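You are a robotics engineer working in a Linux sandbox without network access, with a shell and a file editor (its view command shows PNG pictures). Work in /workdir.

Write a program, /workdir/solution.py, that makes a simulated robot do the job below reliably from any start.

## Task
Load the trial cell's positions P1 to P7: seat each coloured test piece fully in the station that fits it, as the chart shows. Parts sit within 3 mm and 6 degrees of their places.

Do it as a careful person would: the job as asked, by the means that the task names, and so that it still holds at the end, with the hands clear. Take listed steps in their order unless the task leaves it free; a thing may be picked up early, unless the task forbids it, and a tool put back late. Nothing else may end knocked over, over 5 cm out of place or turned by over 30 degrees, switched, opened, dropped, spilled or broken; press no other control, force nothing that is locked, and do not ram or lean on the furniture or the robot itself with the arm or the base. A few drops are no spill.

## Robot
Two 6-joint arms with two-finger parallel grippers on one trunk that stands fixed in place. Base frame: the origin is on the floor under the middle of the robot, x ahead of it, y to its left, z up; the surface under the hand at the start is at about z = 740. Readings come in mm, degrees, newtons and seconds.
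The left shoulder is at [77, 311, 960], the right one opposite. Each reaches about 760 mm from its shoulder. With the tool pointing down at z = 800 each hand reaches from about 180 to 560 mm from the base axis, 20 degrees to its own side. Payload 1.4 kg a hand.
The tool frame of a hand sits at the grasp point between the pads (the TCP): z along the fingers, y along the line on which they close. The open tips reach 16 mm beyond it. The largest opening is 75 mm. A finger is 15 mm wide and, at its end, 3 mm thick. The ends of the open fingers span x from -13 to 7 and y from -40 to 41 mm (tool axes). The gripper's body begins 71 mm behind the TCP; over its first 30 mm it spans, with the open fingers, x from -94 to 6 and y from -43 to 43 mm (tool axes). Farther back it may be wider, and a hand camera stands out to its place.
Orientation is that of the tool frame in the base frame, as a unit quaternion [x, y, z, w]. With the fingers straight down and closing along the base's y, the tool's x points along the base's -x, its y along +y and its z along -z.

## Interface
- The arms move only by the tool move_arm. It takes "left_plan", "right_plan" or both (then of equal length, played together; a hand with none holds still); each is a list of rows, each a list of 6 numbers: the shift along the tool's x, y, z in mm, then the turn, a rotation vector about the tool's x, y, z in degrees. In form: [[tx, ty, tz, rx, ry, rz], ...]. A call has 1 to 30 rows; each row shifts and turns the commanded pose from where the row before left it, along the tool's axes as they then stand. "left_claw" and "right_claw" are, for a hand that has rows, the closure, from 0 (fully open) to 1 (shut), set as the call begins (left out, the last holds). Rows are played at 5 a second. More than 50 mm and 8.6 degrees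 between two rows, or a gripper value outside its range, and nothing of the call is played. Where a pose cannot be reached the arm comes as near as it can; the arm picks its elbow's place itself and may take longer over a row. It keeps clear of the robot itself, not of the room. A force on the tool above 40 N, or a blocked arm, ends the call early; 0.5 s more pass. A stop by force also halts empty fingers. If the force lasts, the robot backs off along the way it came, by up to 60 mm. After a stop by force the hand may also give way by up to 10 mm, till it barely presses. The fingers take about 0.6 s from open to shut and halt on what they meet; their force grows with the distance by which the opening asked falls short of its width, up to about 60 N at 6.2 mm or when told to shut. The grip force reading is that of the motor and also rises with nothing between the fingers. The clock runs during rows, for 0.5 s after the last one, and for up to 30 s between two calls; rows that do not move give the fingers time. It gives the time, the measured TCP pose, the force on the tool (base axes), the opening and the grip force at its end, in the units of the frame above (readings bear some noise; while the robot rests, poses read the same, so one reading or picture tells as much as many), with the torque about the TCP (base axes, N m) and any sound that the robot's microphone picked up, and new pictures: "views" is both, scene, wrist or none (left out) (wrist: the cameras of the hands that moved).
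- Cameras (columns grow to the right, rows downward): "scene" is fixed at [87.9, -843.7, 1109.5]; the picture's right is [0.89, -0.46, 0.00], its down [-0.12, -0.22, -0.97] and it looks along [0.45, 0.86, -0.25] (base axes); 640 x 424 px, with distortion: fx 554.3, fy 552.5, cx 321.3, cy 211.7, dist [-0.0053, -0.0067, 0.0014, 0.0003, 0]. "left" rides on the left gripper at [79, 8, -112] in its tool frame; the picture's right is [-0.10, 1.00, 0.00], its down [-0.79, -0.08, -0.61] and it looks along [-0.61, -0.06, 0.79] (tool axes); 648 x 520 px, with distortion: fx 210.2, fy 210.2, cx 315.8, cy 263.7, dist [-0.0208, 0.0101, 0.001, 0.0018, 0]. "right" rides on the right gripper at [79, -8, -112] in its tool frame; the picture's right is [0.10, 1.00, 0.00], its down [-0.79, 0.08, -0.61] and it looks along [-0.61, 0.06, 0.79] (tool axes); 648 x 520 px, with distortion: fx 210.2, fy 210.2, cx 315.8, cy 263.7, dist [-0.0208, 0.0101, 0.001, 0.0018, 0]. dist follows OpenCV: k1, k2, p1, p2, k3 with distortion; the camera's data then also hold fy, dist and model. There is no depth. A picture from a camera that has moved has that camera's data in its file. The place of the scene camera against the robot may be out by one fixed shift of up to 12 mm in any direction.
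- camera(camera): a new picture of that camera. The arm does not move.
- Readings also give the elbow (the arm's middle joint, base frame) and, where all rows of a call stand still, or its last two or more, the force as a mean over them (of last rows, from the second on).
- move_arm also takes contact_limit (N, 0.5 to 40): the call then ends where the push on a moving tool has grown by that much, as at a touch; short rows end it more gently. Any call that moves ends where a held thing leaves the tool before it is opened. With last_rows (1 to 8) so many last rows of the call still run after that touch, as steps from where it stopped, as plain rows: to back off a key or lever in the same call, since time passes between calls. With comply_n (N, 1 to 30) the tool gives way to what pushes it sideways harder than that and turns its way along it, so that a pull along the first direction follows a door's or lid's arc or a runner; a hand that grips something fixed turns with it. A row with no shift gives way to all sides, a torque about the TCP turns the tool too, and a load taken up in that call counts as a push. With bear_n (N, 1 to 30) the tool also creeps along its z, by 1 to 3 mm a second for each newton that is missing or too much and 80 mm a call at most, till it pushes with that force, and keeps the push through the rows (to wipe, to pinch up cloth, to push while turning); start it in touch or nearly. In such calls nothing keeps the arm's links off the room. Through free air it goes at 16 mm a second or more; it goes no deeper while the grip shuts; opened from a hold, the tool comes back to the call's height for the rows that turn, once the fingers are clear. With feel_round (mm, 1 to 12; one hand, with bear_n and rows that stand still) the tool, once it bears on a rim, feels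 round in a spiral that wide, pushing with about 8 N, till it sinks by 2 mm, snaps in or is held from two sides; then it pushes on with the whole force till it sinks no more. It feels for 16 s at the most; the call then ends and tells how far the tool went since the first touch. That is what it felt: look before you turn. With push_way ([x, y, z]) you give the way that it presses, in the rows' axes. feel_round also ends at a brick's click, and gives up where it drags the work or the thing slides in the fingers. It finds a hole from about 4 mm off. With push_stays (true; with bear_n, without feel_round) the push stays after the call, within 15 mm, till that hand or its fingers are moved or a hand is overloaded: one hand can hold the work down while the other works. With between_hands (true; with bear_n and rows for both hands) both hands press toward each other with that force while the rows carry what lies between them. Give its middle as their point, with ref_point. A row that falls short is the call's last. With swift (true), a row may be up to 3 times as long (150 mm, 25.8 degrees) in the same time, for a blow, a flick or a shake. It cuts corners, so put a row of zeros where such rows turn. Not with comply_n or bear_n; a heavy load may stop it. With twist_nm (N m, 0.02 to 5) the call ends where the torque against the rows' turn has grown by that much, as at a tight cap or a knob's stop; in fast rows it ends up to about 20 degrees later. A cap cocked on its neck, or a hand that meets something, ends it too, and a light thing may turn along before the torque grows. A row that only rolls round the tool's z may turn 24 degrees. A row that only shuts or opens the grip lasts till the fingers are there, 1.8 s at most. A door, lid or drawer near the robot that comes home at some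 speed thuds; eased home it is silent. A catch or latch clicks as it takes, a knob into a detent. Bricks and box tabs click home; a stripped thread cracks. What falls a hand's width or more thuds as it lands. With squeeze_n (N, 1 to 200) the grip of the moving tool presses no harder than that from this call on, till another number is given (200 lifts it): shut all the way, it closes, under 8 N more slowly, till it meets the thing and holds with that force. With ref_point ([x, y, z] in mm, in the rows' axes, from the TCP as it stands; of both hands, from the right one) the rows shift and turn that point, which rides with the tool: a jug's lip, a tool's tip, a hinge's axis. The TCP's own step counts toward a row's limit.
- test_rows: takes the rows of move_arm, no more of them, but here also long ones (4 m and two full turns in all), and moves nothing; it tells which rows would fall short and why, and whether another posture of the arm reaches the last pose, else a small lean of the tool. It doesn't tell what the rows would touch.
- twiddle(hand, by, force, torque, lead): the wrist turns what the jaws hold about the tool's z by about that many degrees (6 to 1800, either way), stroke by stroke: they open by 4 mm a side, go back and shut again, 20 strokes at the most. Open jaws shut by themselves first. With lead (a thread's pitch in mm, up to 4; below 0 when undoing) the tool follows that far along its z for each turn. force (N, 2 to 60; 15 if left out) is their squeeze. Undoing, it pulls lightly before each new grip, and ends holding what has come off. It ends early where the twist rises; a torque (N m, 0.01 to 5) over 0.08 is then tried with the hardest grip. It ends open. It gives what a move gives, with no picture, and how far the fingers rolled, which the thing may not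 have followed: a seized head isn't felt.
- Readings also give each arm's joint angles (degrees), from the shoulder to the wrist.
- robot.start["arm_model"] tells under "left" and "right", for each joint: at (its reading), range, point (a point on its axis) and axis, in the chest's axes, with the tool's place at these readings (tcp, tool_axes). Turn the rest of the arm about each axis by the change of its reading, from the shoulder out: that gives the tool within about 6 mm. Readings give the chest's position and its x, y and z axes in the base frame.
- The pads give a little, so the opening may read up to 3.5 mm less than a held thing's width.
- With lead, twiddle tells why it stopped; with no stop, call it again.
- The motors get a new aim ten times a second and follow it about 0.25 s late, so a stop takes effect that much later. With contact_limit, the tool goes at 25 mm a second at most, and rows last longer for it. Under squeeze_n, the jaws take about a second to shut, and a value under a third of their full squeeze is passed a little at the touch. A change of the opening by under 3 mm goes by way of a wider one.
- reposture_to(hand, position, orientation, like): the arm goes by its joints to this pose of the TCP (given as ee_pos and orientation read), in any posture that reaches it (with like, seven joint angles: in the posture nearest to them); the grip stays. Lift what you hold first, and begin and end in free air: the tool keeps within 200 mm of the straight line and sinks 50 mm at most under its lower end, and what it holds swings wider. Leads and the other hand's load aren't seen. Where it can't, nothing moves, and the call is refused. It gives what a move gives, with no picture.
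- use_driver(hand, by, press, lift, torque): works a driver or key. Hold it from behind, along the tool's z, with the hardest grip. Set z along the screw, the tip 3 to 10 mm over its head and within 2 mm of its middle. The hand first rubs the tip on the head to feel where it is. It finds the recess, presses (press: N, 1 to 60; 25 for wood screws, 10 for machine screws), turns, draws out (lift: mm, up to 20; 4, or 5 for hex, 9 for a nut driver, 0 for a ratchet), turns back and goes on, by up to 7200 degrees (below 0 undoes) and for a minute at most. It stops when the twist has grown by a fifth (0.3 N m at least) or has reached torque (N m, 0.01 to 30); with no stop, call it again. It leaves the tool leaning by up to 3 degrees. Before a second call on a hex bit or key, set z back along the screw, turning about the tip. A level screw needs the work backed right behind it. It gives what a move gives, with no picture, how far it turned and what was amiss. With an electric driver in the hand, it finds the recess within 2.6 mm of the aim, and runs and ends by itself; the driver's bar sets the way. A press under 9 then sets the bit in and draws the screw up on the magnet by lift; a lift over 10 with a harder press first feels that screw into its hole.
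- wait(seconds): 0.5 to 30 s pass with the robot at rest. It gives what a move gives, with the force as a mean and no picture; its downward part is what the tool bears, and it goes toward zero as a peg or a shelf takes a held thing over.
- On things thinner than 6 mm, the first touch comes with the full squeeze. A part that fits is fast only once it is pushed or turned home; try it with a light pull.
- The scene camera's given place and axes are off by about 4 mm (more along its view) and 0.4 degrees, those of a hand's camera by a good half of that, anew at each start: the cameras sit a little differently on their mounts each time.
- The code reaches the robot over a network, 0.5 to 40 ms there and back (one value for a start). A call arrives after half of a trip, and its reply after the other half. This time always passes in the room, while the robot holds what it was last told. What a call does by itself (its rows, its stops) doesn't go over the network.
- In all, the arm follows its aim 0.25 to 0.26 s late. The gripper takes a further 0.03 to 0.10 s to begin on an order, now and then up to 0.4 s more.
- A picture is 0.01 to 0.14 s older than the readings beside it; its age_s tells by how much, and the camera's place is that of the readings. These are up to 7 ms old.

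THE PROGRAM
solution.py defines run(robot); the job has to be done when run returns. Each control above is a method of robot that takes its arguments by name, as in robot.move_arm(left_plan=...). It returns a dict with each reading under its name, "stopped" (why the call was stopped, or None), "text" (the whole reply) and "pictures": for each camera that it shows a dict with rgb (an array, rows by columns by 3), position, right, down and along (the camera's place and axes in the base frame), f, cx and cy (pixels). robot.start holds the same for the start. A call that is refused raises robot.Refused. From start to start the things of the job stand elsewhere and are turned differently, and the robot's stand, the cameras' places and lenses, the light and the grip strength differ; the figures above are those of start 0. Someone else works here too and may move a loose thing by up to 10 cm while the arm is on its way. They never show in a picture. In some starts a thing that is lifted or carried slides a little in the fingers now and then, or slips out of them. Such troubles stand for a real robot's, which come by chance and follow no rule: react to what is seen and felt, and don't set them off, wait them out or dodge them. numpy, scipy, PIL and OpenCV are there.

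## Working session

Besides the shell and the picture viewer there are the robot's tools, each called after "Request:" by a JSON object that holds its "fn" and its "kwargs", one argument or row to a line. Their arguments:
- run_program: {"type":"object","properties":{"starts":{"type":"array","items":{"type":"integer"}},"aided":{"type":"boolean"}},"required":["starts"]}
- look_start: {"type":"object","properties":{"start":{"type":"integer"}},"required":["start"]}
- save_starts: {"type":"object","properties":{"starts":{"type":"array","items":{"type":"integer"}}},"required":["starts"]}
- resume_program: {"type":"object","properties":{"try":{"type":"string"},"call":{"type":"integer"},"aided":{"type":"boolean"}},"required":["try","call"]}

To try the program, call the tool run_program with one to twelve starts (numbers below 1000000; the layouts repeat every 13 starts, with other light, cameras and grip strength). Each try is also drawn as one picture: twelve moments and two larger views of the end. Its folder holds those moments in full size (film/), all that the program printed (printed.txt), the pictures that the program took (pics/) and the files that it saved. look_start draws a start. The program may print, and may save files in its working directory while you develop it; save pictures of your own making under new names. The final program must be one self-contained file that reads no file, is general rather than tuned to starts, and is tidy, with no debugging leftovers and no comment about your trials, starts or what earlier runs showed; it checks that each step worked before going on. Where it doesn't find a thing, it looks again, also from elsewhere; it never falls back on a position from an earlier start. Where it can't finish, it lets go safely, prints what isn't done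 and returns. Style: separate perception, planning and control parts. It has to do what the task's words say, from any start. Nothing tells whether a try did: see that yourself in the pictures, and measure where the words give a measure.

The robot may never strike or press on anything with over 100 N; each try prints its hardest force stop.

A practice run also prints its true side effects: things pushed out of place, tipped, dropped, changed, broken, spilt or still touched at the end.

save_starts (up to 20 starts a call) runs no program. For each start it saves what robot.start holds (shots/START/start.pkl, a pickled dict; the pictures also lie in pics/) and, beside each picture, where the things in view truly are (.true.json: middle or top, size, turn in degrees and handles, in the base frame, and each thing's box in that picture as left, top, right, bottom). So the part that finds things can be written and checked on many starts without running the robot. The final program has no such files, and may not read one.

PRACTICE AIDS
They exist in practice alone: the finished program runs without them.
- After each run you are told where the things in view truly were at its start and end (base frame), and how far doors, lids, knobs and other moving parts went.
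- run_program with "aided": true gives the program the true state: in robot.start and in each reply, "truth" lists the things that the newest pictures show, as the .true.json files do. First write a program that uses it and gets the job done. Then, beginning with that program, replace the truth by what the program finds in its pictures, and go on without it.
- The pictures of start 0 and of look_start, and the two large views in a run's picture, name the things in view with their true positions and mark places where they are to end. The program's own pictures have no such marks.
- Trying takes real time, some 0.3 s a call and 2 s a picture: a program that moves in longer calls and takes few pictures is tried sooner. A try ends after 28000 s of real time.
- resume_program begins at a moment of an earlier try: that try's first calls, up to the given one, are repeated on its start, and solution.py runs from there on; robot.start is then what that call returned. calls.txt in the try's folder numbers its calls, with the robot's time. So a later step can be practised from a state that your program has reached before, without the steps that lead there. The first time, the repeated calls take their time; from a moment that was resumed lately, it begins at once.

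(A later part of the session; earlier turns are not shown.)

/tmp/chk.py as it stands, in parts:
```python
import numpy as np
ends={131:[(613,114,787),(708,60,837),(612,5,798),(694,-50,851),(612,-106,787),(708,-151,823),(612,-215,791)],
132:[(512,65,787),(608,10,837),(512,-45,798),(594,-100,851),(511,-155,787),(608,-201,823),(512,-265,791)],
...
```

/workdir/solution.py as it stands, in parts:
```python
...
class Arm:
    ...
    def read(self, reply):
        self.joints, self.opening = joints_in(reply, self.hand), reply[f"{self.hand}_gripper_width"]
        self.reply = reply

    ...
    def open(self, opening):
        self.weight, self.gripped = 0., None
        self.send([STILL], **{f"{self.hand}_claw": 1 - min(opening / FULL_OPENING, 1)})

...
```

View /workdir/runs/037_start141/film.png

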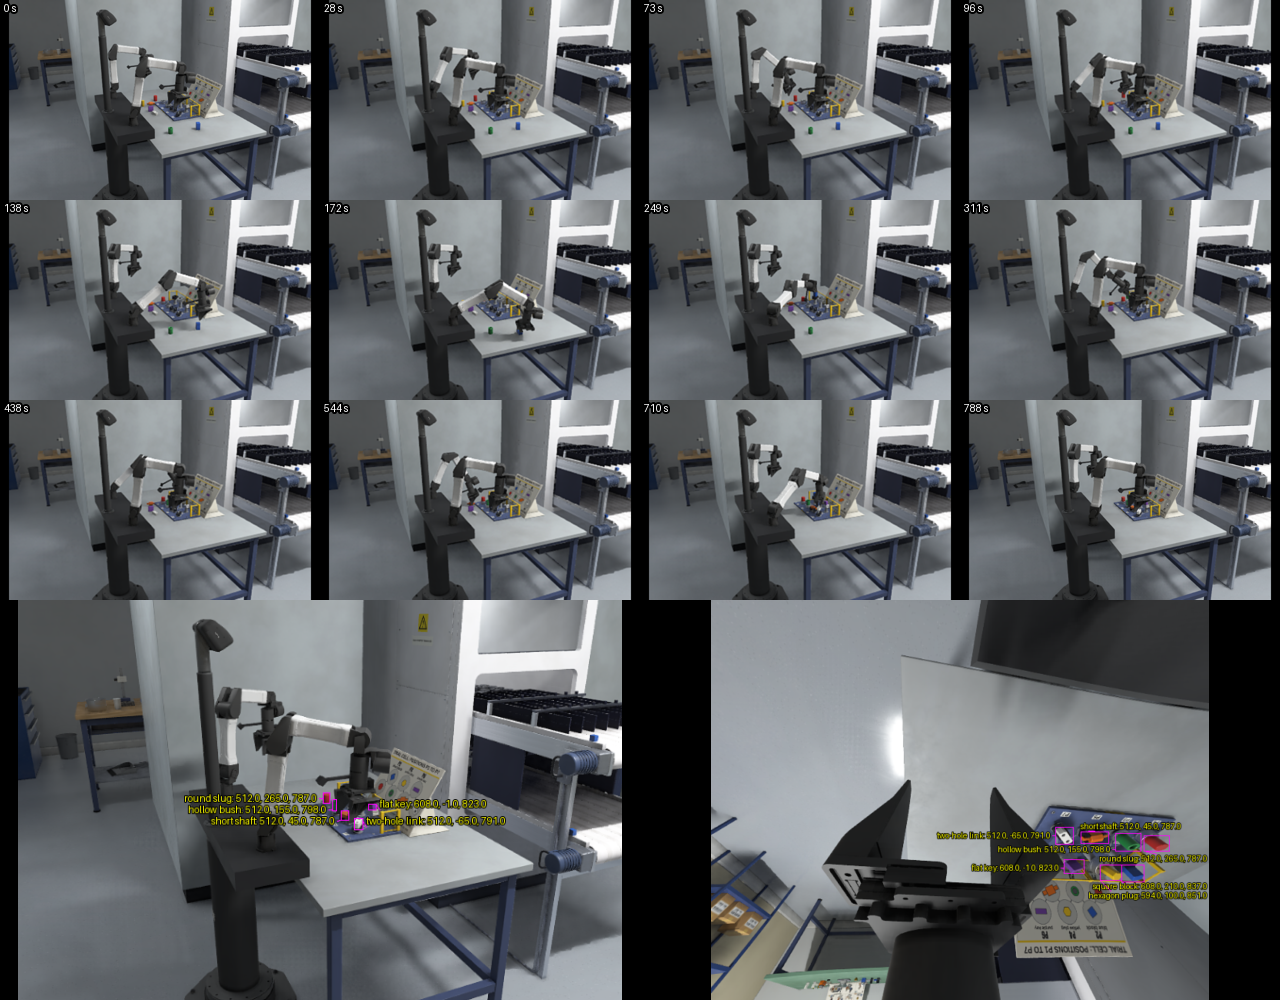

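Request:
{"fn": "run_program", "kwargs": {
  "starts": [143,144,145,146,147,148,149,150,151,152,153,154]
}}

```text
start 143: the program ran to its end; ended at 599 s after 332 calls; force stops 0; side effects: none; picture: runs/038_start143/film.png
truly, at the start (base frame, mm): round slug middle [585.0, 316.0, 767.0], turned -40.0 degrees; square block middle [574.0, -347.0, 767.0], turned -90.0 degrees; hollow bush middle [561.0, -435.0, 762.0], turned 65.0 degrees; hexagon plug middle [382.0, 240.0, 768.0], turned -179.0 degrees; short shaft middle [471.0, 339.0, 755.0], turned 146.0 degrees; flat key middle [709.0, 290.0, 764.0], turned -170.0 degrees; two-hole link middle [435.0, -307.0, 751.0], turned -2.0 degrees
truly, at the end (base frame, mm): round slug middle [562.0, 164.0, 787.0], turned -54.0 degrees; square block middle [658.0, 110.0, 837.0], turned -60.0 degrees; hollow bush middle [562.0, 55.0, 798.0], turned 107.0 degrees; hexagon plug middle [644.0, 0.0, 851.0], turned 148.0 degrees; short shaft middle [563.0, -56.0, 787.0], turned 110.0 degrees; flat key middle [658.0, -101.0, 823.0], turned 90.0 degrees; two-hole link middle [562.0, -165.0, 791.0], turned 50.0 degrees
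All seven pieces are seated.

start 144: the program ran to its end; ended at 643 s after 359 calls; force stops 0; side effects: none; picture: runs/038_start144/film.png
truly, at the start (base frame, mm): round slug middle [557.0, 193.0, 767.0], turned 4.0 degrees; square block middle [725.0, -440.0, 767.0], turned 15.0 degrees; hollow bush middle [423.0, -309.0, 762.0], turned 12.0 degrees; hexagon plug middle [452.0, 394.0, 768.0], turned 165.0 degrees; short shaft middle [476.0, 228.0, 755.0], turned -179.0 degrees; flat key middle [777.0, 229.0, 764.0], turned -72.0 degrees; two-hole link middle [488.0, -116.0, 751.0], turned -76.0 degrees
truly, at the end (base frame, mm): round slug middle [611.0, 115.0, 787.0], turned -6.0 degrees; square block middle [708.0, 60.0, 837.0], turned 30.0 degrees; hollow bush middle [612.0, 5.0, 798.0], turned 47.0 degrees; hexagon plug middle [694.0, -50.0, 851.0], turned 148.0 degrees; short shaft middle [612.0, -106.0, 787.0], turned 110.0 degrees; flat key middle [708.0, -151.0, 823.0], turned 90.0 degrees; two-hole link middle [612.0, -216.0, 791.0], turned -130.0 degrees
All seven pieces are seated.

start 145: the program ran to its end; ended at 802 s after 446 calls; force stops 0; side effects: none; picture: runs/038_start145/film.png
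truly, at the start (base frame, mm): round slug middle [425.0, 162.0, 767.0], turned 18.0 degrees; square block middle [376.0, -229.0, 767.0], turned 96.0 degrees; hollow bush middle [337.0, -498.0, 762.0], turned 68.0 degrees; hexagon plug middle [491.0, 307.0, 768.0], turned -176.0 degrees; short shaft middle [574.0, 280.0, 755.0], turned 149.0 degrees; flat key middle [591.0, 170.0, 764.0], turned 132.0 degrees; two-hole link middle [582.0, -540.0, 751.0], turned -107.0 degrees
truly, at the end (base frame, mm): round slug middle [512.0, 65.0, 787.0], turned 15.0 degrees; square block middle [608.0, 10.0, 837.0], turned 120.0 degrees; hollow bush middle [512.0, -46.0, 798.0], turned 71.0 degrees; hexagon plug middle [594.0, -100.0, 851.0], turned 148.0 degrees; short shaft middle [512.0, -156.0, 787.0], turned 110.0 degrees; flat key middle [608.0, -201.0, 823.0], turned -90.0 degrees; two-hole link middle [512.0, -265.0, 791.0], turned -130.0 degrees
the left arm was stopped: stopped in row 9 (left hand): the held thing left the tool; the commanded pose is now the measured one
the right arm was stopped: stopped in row 10 (right hand): the held thing left the tool; the commanded pose is now the measured one
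All seven pieces are seated.

start 146: the program ran to its end; ended at 727 s after 401 calls; force stops 0; side effects: none; picture: runs/038_start146/film.png
truly, at the start (base frame, mm): round slug middle [471.0, 85.0, 767.0], turned 90.0 degrees; square block middle [583.0, -366.0, 767.0], turned 158.0 degrees; hollow bush middle [473.0, -193.0, 762.0], turned 55.0 degrees; hexagon plug middle [517.0, 137.0, 768.0], turned 90.0 degrees; short shaft middle [514.0, 262.0, 755.0], turned -141.0 degrees; flat key middle [413.0, 391.0, 764.0], turned -155.0 degrees; two-hole link middle [495.0, -22.0, 751.0], turned -155.0 degrees
truly, at the end (base frame, mm): round slug middle [612.0, 215.0, 787.0], turned 103.0 degrees; square block middle [708.0, 160.0, 837.0], turned -61.0 degrees; hollow bush middle [613.0, 105.0, 798.0], turned 92.0 degrees; hexagon plug middle [694.0, 50.0, 851.0], turned 92.0 degrees; short shaft middle [612.0, -6.0, 787.0], turned 110.0 degrees; flat key middle [708.0, -51.0, 823.0], turned 91.0 degrees; two-hole link middle [612.0, -115.0, 791.0], turned -130.0 degrees
All seven pieces are seated.

start 147: the program ran to its end; ended at 569 s after 314 calls; force stops 0; side effects: none; picture: runs/038_start147/film.png
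truly, at the start (base frame, mm): round slug middle [341.0, -171.0, 767.0], turned 58.0 degrees; square block middle [101.0, -693.0, 767.0], turned -85.0 degrees; hollow bush middle [230.0, -740.0, 762.0], turned -95.0 degrees; hexagon plug middle [655.0, -257.0, 768.0], turned 131.0 degrees; short shaft middle [606.0, -72.0, 755.0], turned -110.0 degrees; flat key middle [558.0, -146.0, 764.0], turned -81.0 degrees; two-hole link middle [104.0, -496.0, 751.0], turned 83.0 degrees
truly, at the end (base frame, mm): round slug middle [443.0, -351.0, 787.0], turned 16.0 degrees; square block middle [473.0, -458.0, 837.0], turned -15.0 degrees; hollow bush middle [365.0, -429.0, 798.0], turned 111.0 degrees; hexagon plug middle [385.0, -526.0, 851.0], turned 103.0 degrees; short shaft middle [288.0, -506.0, 787.0], turned 65.0 degrees; flat key middle [323.0, -607.0, 823.0], turned -135.0 degrees; two-hole link middle [210.0, -585.0, 791.0], turned 5.0 degrees; position chart middle [541.0, -716.0, 873.0], turned -142.0 degrees
All seven pieces are seated.

start 148: the program ran to its end; ended at 678 s after 385 calls; force stops 0; side effects: none; picture: runs/038_start148/film.png
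truly, at the start (base frame, mm): round slug middle [652.0, 311.0, 767.0], turned -98.0 degrees; square block middle [520.0, -314.0, 767.0], turned -32.0 degrees; hollow bush middle [426.0, -277.0, 762.0], turned -148.0 degrees; hexagon plug middle [481.0, 404.0, 768.0], turned 7.0 degrees; short shaft middle [458.0, 327.0, 755.0], turned 96.0 degrees; flat key middle [547.0, 436.0, 764.0], turned 105.0 degrees; two-hole link middle [507.0, -455.0, 751.0], turned -72.0 degrees
truly, at the end (base frame, mm): round slug middle [511.0, 165.0, 787.0], turned -116.0 degrees; square block middle [608.0, 110.0, 837.0], turned -60.0 degrees; hollow bush middle [512.0, 55.0, 798.0], turned -104.0 degrees; hexagon plug middle [594.0, 0.0, 851.0], turned -32.0 degrees; short shaft middle [512.0, -56.0, 787.0], turned 110.0 degrees; flat key middle [608.0, -101.0, 823.0], turned 90.0 degrees; two-hole link middle [512.0, -166.0, 791.0], turned 50.0 degrees
the left arm was stopped: stopped in row 9 (left hand): the held thing left the tool; the commanded pose is now the measured one
All seven pieces are seated.

start 149: the program ran to its end; ended at 855 s after 495 calls; force stops 0; side effects: none; picture: runs/038_start149/film.png
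truly, at the start (base frame, mm): round slug middle [555.0, 353.0, 767.0], turned 170.0 degrees; square block middle [740.0, -330.0, 767.0], turned -135.0 degrees; hollow bush middle [357.0, -285.0, 762.0], turned -137.0 degrees; hexagon plug middle [529.0, 247.0, 768.0], turned -148.0 degrees; short shaft middle [378.0, 115.0, 755.0], turned -68.0 degrees; flat key middle [608.0, 397.0, 764.0], turned -77.0 degrees; two-hole link middle [581.0, -278.0, 751.0], turned 18.0 degrees
truly, at the end (base frame, mm): round slug middle [562.0, 165.0, 787.0], turned 135.0 degrees; square block middle [658.0, 110.0, 837.0], turned -150.0 degrees; hollow bush middle [562.0, 55.0, 798.0], turned -124.0 degrees; hexagon plug middle [644.0, 0.0, 851.0], turned -148.0 degrees; short shaft middle [562.0, -56.0, 787.0], turned -70.0 degrees; flat key middle [658.0, -101.0, 823.0], turned 90.0 degrees; two-hole link middle [561.0, -165.0, 791.0], turned 50.0 degrees
the right arm was stopped: stopped in row 8 (right hand): the held thing left the tool; the commanded pose is now the measured one
All seven pieces are seated.

start 150: the program ran to its end; ended at 775 s after 458 calls; force stops 0; side effects: none; picture: runs/038_start150/film.png
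truly, at the start (base frame, mm): round slug middle [486.0, 353.0, 767.0], turned -164.0 degrees; square block middle [511.0, -392.0, 767.0], turned -53.0 degrees; hollow bush middle [665.0, -399.0, 762.0], turned 66.0 degrees; hexagon plug middle [532.0, 205.0, 768.0], turned -66.0 degrees; short shaft middle [397.0, 275.0, 755.0], turned 128.0 degrees; flat key middle [651.0, 186.0, 764.0], turned -93.0 degrees; two-hole link middle [399.0, -211.0, 751.0], turned -152.0 degrees
truly, at the end (base frame, mm): round slug middle [512.0, 65.0, 787.0], turned 166.0 degrees; square block middle [608.0, 10.0, 837.0], turned 30.0 degrees; hollow bush middle [512.0, -45.0, 798.0], turned 93.0 degrees; hexagon plug middle [594.0, -100.0, 851.0], turned -90.0 degrees; short shaft middle [512.0, -155.0, 787.0], turned 110.0 degrees; flat key middle [608.0, -201.0, 823.0], turned 90.0 degrees; two-hole link middle [512.0, -265.0, 791.0], turned -130.0 degrees
All seven pieces are seated.

start 151: the program ran to its end; ended at 837 s after 486 calls; force stops 0; side effects: none; picture: runs/038_start151/film.png
truly, at the start (base frame, mm): round slug middle [547.0, 204.0, 767.0], turned -27.0 degrees; square block middle [704.0, -349.0, 767.0], turned -56.0 degrees; hollow bush middle [508.0, -494.0, 762.0], turned 100.0 degrees; hexagon plug middle [411.0, 187.0, 768.0], turned 19.0 degrees; short shaft middle [476.0, 348.0, 755.0], turned 157.0 degrees; flat key middle [579.0, 320.0, 764.0], turned -23.0 degrees; two-hole link middle [399.0, -282.0, 751.0], turned -138.0 degrees
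truly, at the end (base frame, mm): round slug middle [562.0, 115.0, 787.0], turned -33.0 degrees; square block middle [658.0, 60.0, 837.0], turned -60.0 degrees; hollow bush middle [562.0, 5.0, 798.0], turned 148.0 degrees; hexagon plug middle [644.0, -50.0, 851.0], turned 32.0 degrees; short shaft middle [562.0, -106.0, 787.0], turned 110.0 degrees; flat key middle [658.0, -151.0, 823.0], turned -90.0 degrees; two-hole link middle [562.0, -215.0, 791.0], turned -130.0 degrees
All seven pieces are seated.

start 152: the program ran to its end; ended at 660 s after 375 calls; force stops 0; side effects: none; picture: runs/038_start152/film.png
truly, at the start (base frame, mm): round slug middle [459.0, 203.0, 767.0], turned -150.0 degrees; square block middle [547.0, -393.0, 767.0], turned 150.0 degrees; hollow bush middle [457.0, -376.0, 762.0], turned 74.0 degrees; hexagon plug middle [610.0, 205.0, 768.0], turned -119.0 degrees; short shaft middle [409.0, -13.0, 755.0], turned 93.0 degrees; flat key middle [450.0, 270.0, 764.0], turned 157.0 degrees; two-hole link middle [624.0, -506.0, 751.0], turned -179.0 degrees
truly, at the end (base frame, mm): round slug middle [512.0, 115.0, 787.0], turned -160.0 degrees; square block middle [608.0, 60.0, 837.0], turned 120.0 degrees; hollow bush middle [512.0, 5.0, 798.0], turned 114.0 degrees; hexagon plug middle [594.0, -50.0, 851.0], turned -89.0 degrees; short shaft middle [512.0, -105.0, 787.0], turned 110.0 degrees; flat key middle [608.0, -151.0, 823.0], turned 90.0 degrees; two-hole link middle [512.0, -215.0, 791.0], turned -130.0 degrees
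All seven pieces are seated.

start 153: the program ran to its end; ended at 678 s after 384 calls; force stops 0; side effects: none; picture: runs/038_start153/film.png
truly, at the start (base frame, mm): round slug middle [541.0, 295.0, 767.0], turned -56.0 degrees; square block middle [613.0, -246.0, 767.0], turned -100.0 degrees; hollow bush middle [517.0, -279.0, 762.0], turned 48.0 degrees; hexagon plug middle [538.0, 359.0, 768.0], turned -118.0 degrees; short shaft middle [588.0, 446.0, 755.0], turned -121.0 degrees; flat key middle [405.0, 362.0, 764.0], turned -93.0 degrees; two-hole link middle [458.0, -384.0, 751.0], turned 71.0 degrees
truly, at the end (base frame, mm): round slug middle [511.0, 165.0, 787.0], turned -29.0 degrees; square block middle [608.0, 110.0, 837.0], turned -150.0 degrees; hollow bush middle [512.0, 55.0, 798.0], turned 93.0 degrees; hexagon plug middle [594.0, 0.0, 851.0], turned -148.0 degrees; short shaft middle [512.0, -56.0, 787.0], turned 110.0 degrees; flat key middle [608.0, -101.0, 823.0], turned -90.0 degrees; two-hole link middle [513.0, -165.0, 791.0], turned 50.0 degrees
All seven pieces are seated.

start 154: the program ran to its end; ended at 627 s after 358 calls; force stops 0; side effects: none; picture: runs/038_start154/film.png
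truly, at the start (base frame, mm): round slug middle [483.0, 390.0, 767.0], turned 81.0 degrees; square block middle [541.0, -323.0, 767.0], turned 163.0 degrees; hollow bush middle [329.0, -305.0, 762.0], turned -84.0 degrees; hexagon plug middle [326.0, 297.0, 768.0], turned -62.0 degrees; short shaft middle [403.0, 300.0, 755.0], turned -12.0 degrees; flat key middle [348.0, 150.0, 764.0], turned -8.0 degrees; two-hole link middle [356.0, 73.0, 751.0], turned 97.0 degrees
truly, at the end (base frame, mm): round slug middle [512.0, 265.0, 787.0], turned 50.0 degrees; square block middle [608.0, 210.0, 837.0], turned -150.0 degrees; hollow bush middle [512.0, 155.0, 798.0], turned -39.0 degrees; hexagon plug middle [594.0, 100.0, 851.0], turned -90.0 degrees; short shaft middle [512.0, 45.0, 787.0], turned -70.0 degrees; flat key middle [608.0, -1.0, 823.0], turned 90.0 degrees; two-hole link middle [512.0, -65.0, 791.0], turned 50.0 degrees
All seven pieces are seated.
```

```bash
cd /workdir; cmp solution.py runs/038_start143/solution.py && echo "solution.py is the file that was run"; python3 - <<'EOF'
import re
src=open('/tmp/chk.py').read()
new='''ends={143:[(562,164,787),(658,110,837),(562,55,798),(644,0,851),(563,-56,787),(658,-101,823),(562,-165,791)],
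144:[(611,115,787),(708,60,837),(612,5,798),(694,-50,851),(612,-106,787),(708,-151,823),(612,-216,791)],
145:[(512,65,787),(608,10,837),(512,-46,798),(594,-100,851),(512,-156,787),(608,-201,823),(512,-265,791)],
146:[(612,215,787),(708,160,837),(613,105,798),(694,50,851),(612,-6,787),(708,-51,823),(612,-115,791)],
147:[(443,-351,787),(473,-458,837),(365,-429,798),(385,-526,851),(288,-506,787),(323,-607,823),(210,-585,791)],
148:[(511,165,787),(608,110,837),(512,55,798),(594,0,851),(512,-56,787),(608,-101,823),(512,-166,791)],
149:[(562,165,787),(658,110,837),(562,55,798),(644,0,851),(562,-56,787),(658,-101,823),(561,-165,791)],
150:[(512,65,787),(608,10,837),(512,-45,798),(594,-100,851),(512,-155,787),(608,-201,823),(512,-265,791)],
151:[(562,115,787),(658,60,837),(562,5,798),(644,-50,851),(562,-106,787),(658,-151,823),(562,-215,791)],
152:[(512,115,787),(608,60,837),(512,5,798),(594,-50,851),(512,-105,787),(608,-151,823),(512,-215,791)],
153:[(511,165,787),(608,110,837),(512,55,798),(594,0,851),(512,-56,787),(608,-101,823),(513,-165,791)],
154:[(512,265,787),(608,210,837),(512,155,798),(594,100,851),(512,45,787),(608,-1,823),(512,-65,791)]}
'''
exec('import numpy as np\n'+new+src[src.index('O={'):])
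EOF
grep -c "left the tool\|lost its piece" runs/03[78]_start*/printed.txt | grep -v ":0"; grep -h -v "left the tool\|lost its piece\|All seven" runs/03[78]_start*/printed.txt
```

```text
solution.py is the file that was run
143 worst sideways 1.4, worst height 0
144 worst sideways 1.0, worst height 0
145 worst sideways 1.0, worst height 0
146 worst sideways 1.0, worst height 0
147 worst sideways 0.9, worst height 0
148 worst sideways 1.0, worst height 0
149 worst sideways 1.0, worst height 0
150 worst sideways 0.0, worst height 0
151 worst sideways 1.0, worst height 0
152 worst sideways 0.0, worst height 0
153 worst sideways 1.0, worst height 0
154 worst sideways 0.0, worst height 0
runs/037_start140/printed.txt:2
runs/037_start141/printed.txt:2
runs/037_start142/printed.txt:1
runs/038_start145/printed.txt:2
runs/038_start148/printed.txt:1
runs/038_start149/printed.txt:1
the orange shaft is not where it was
```

View /workdir/runs/038_start145/film.png

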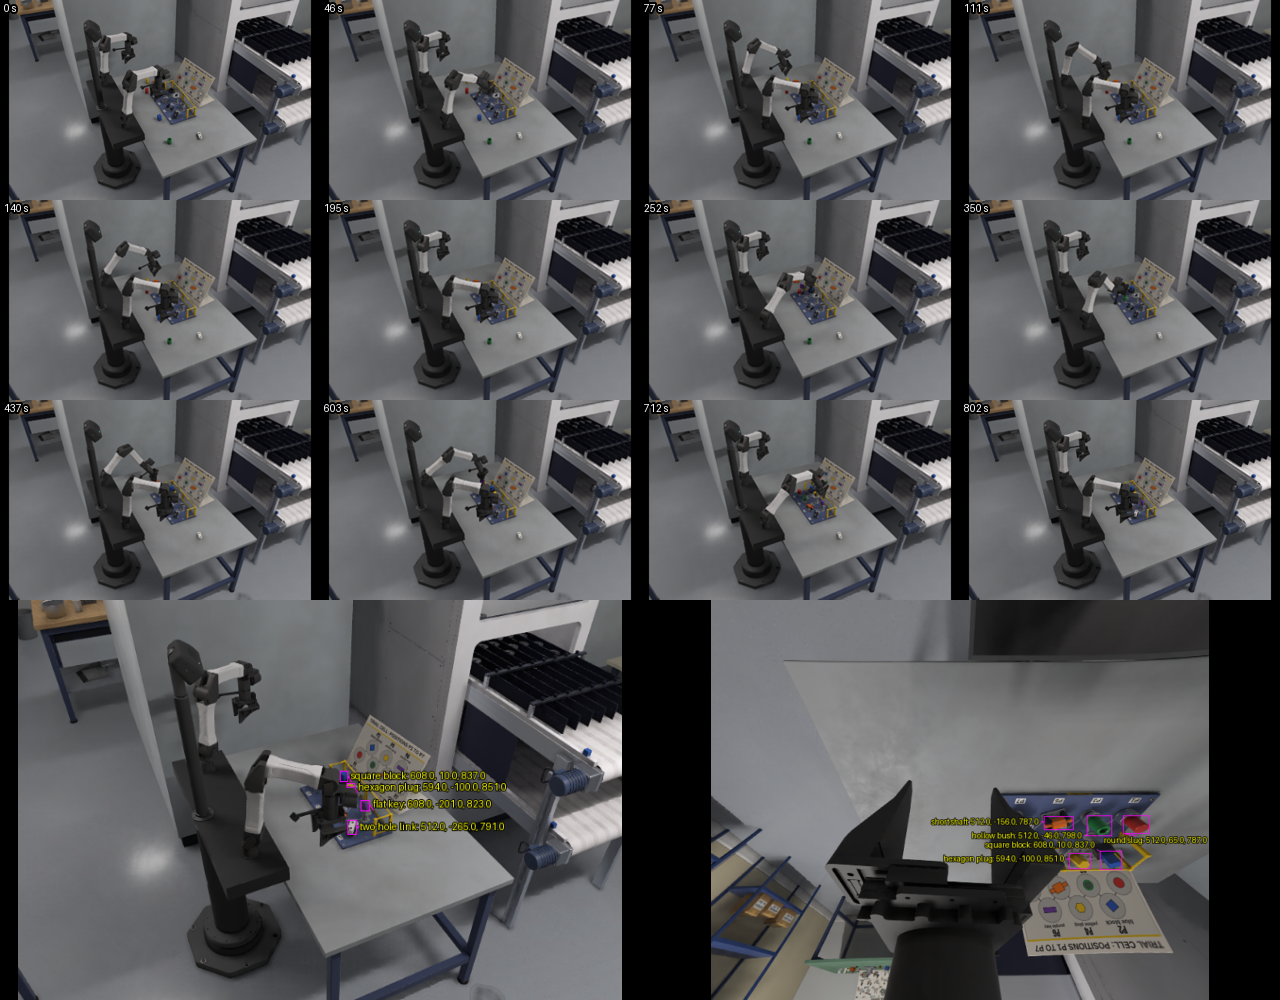

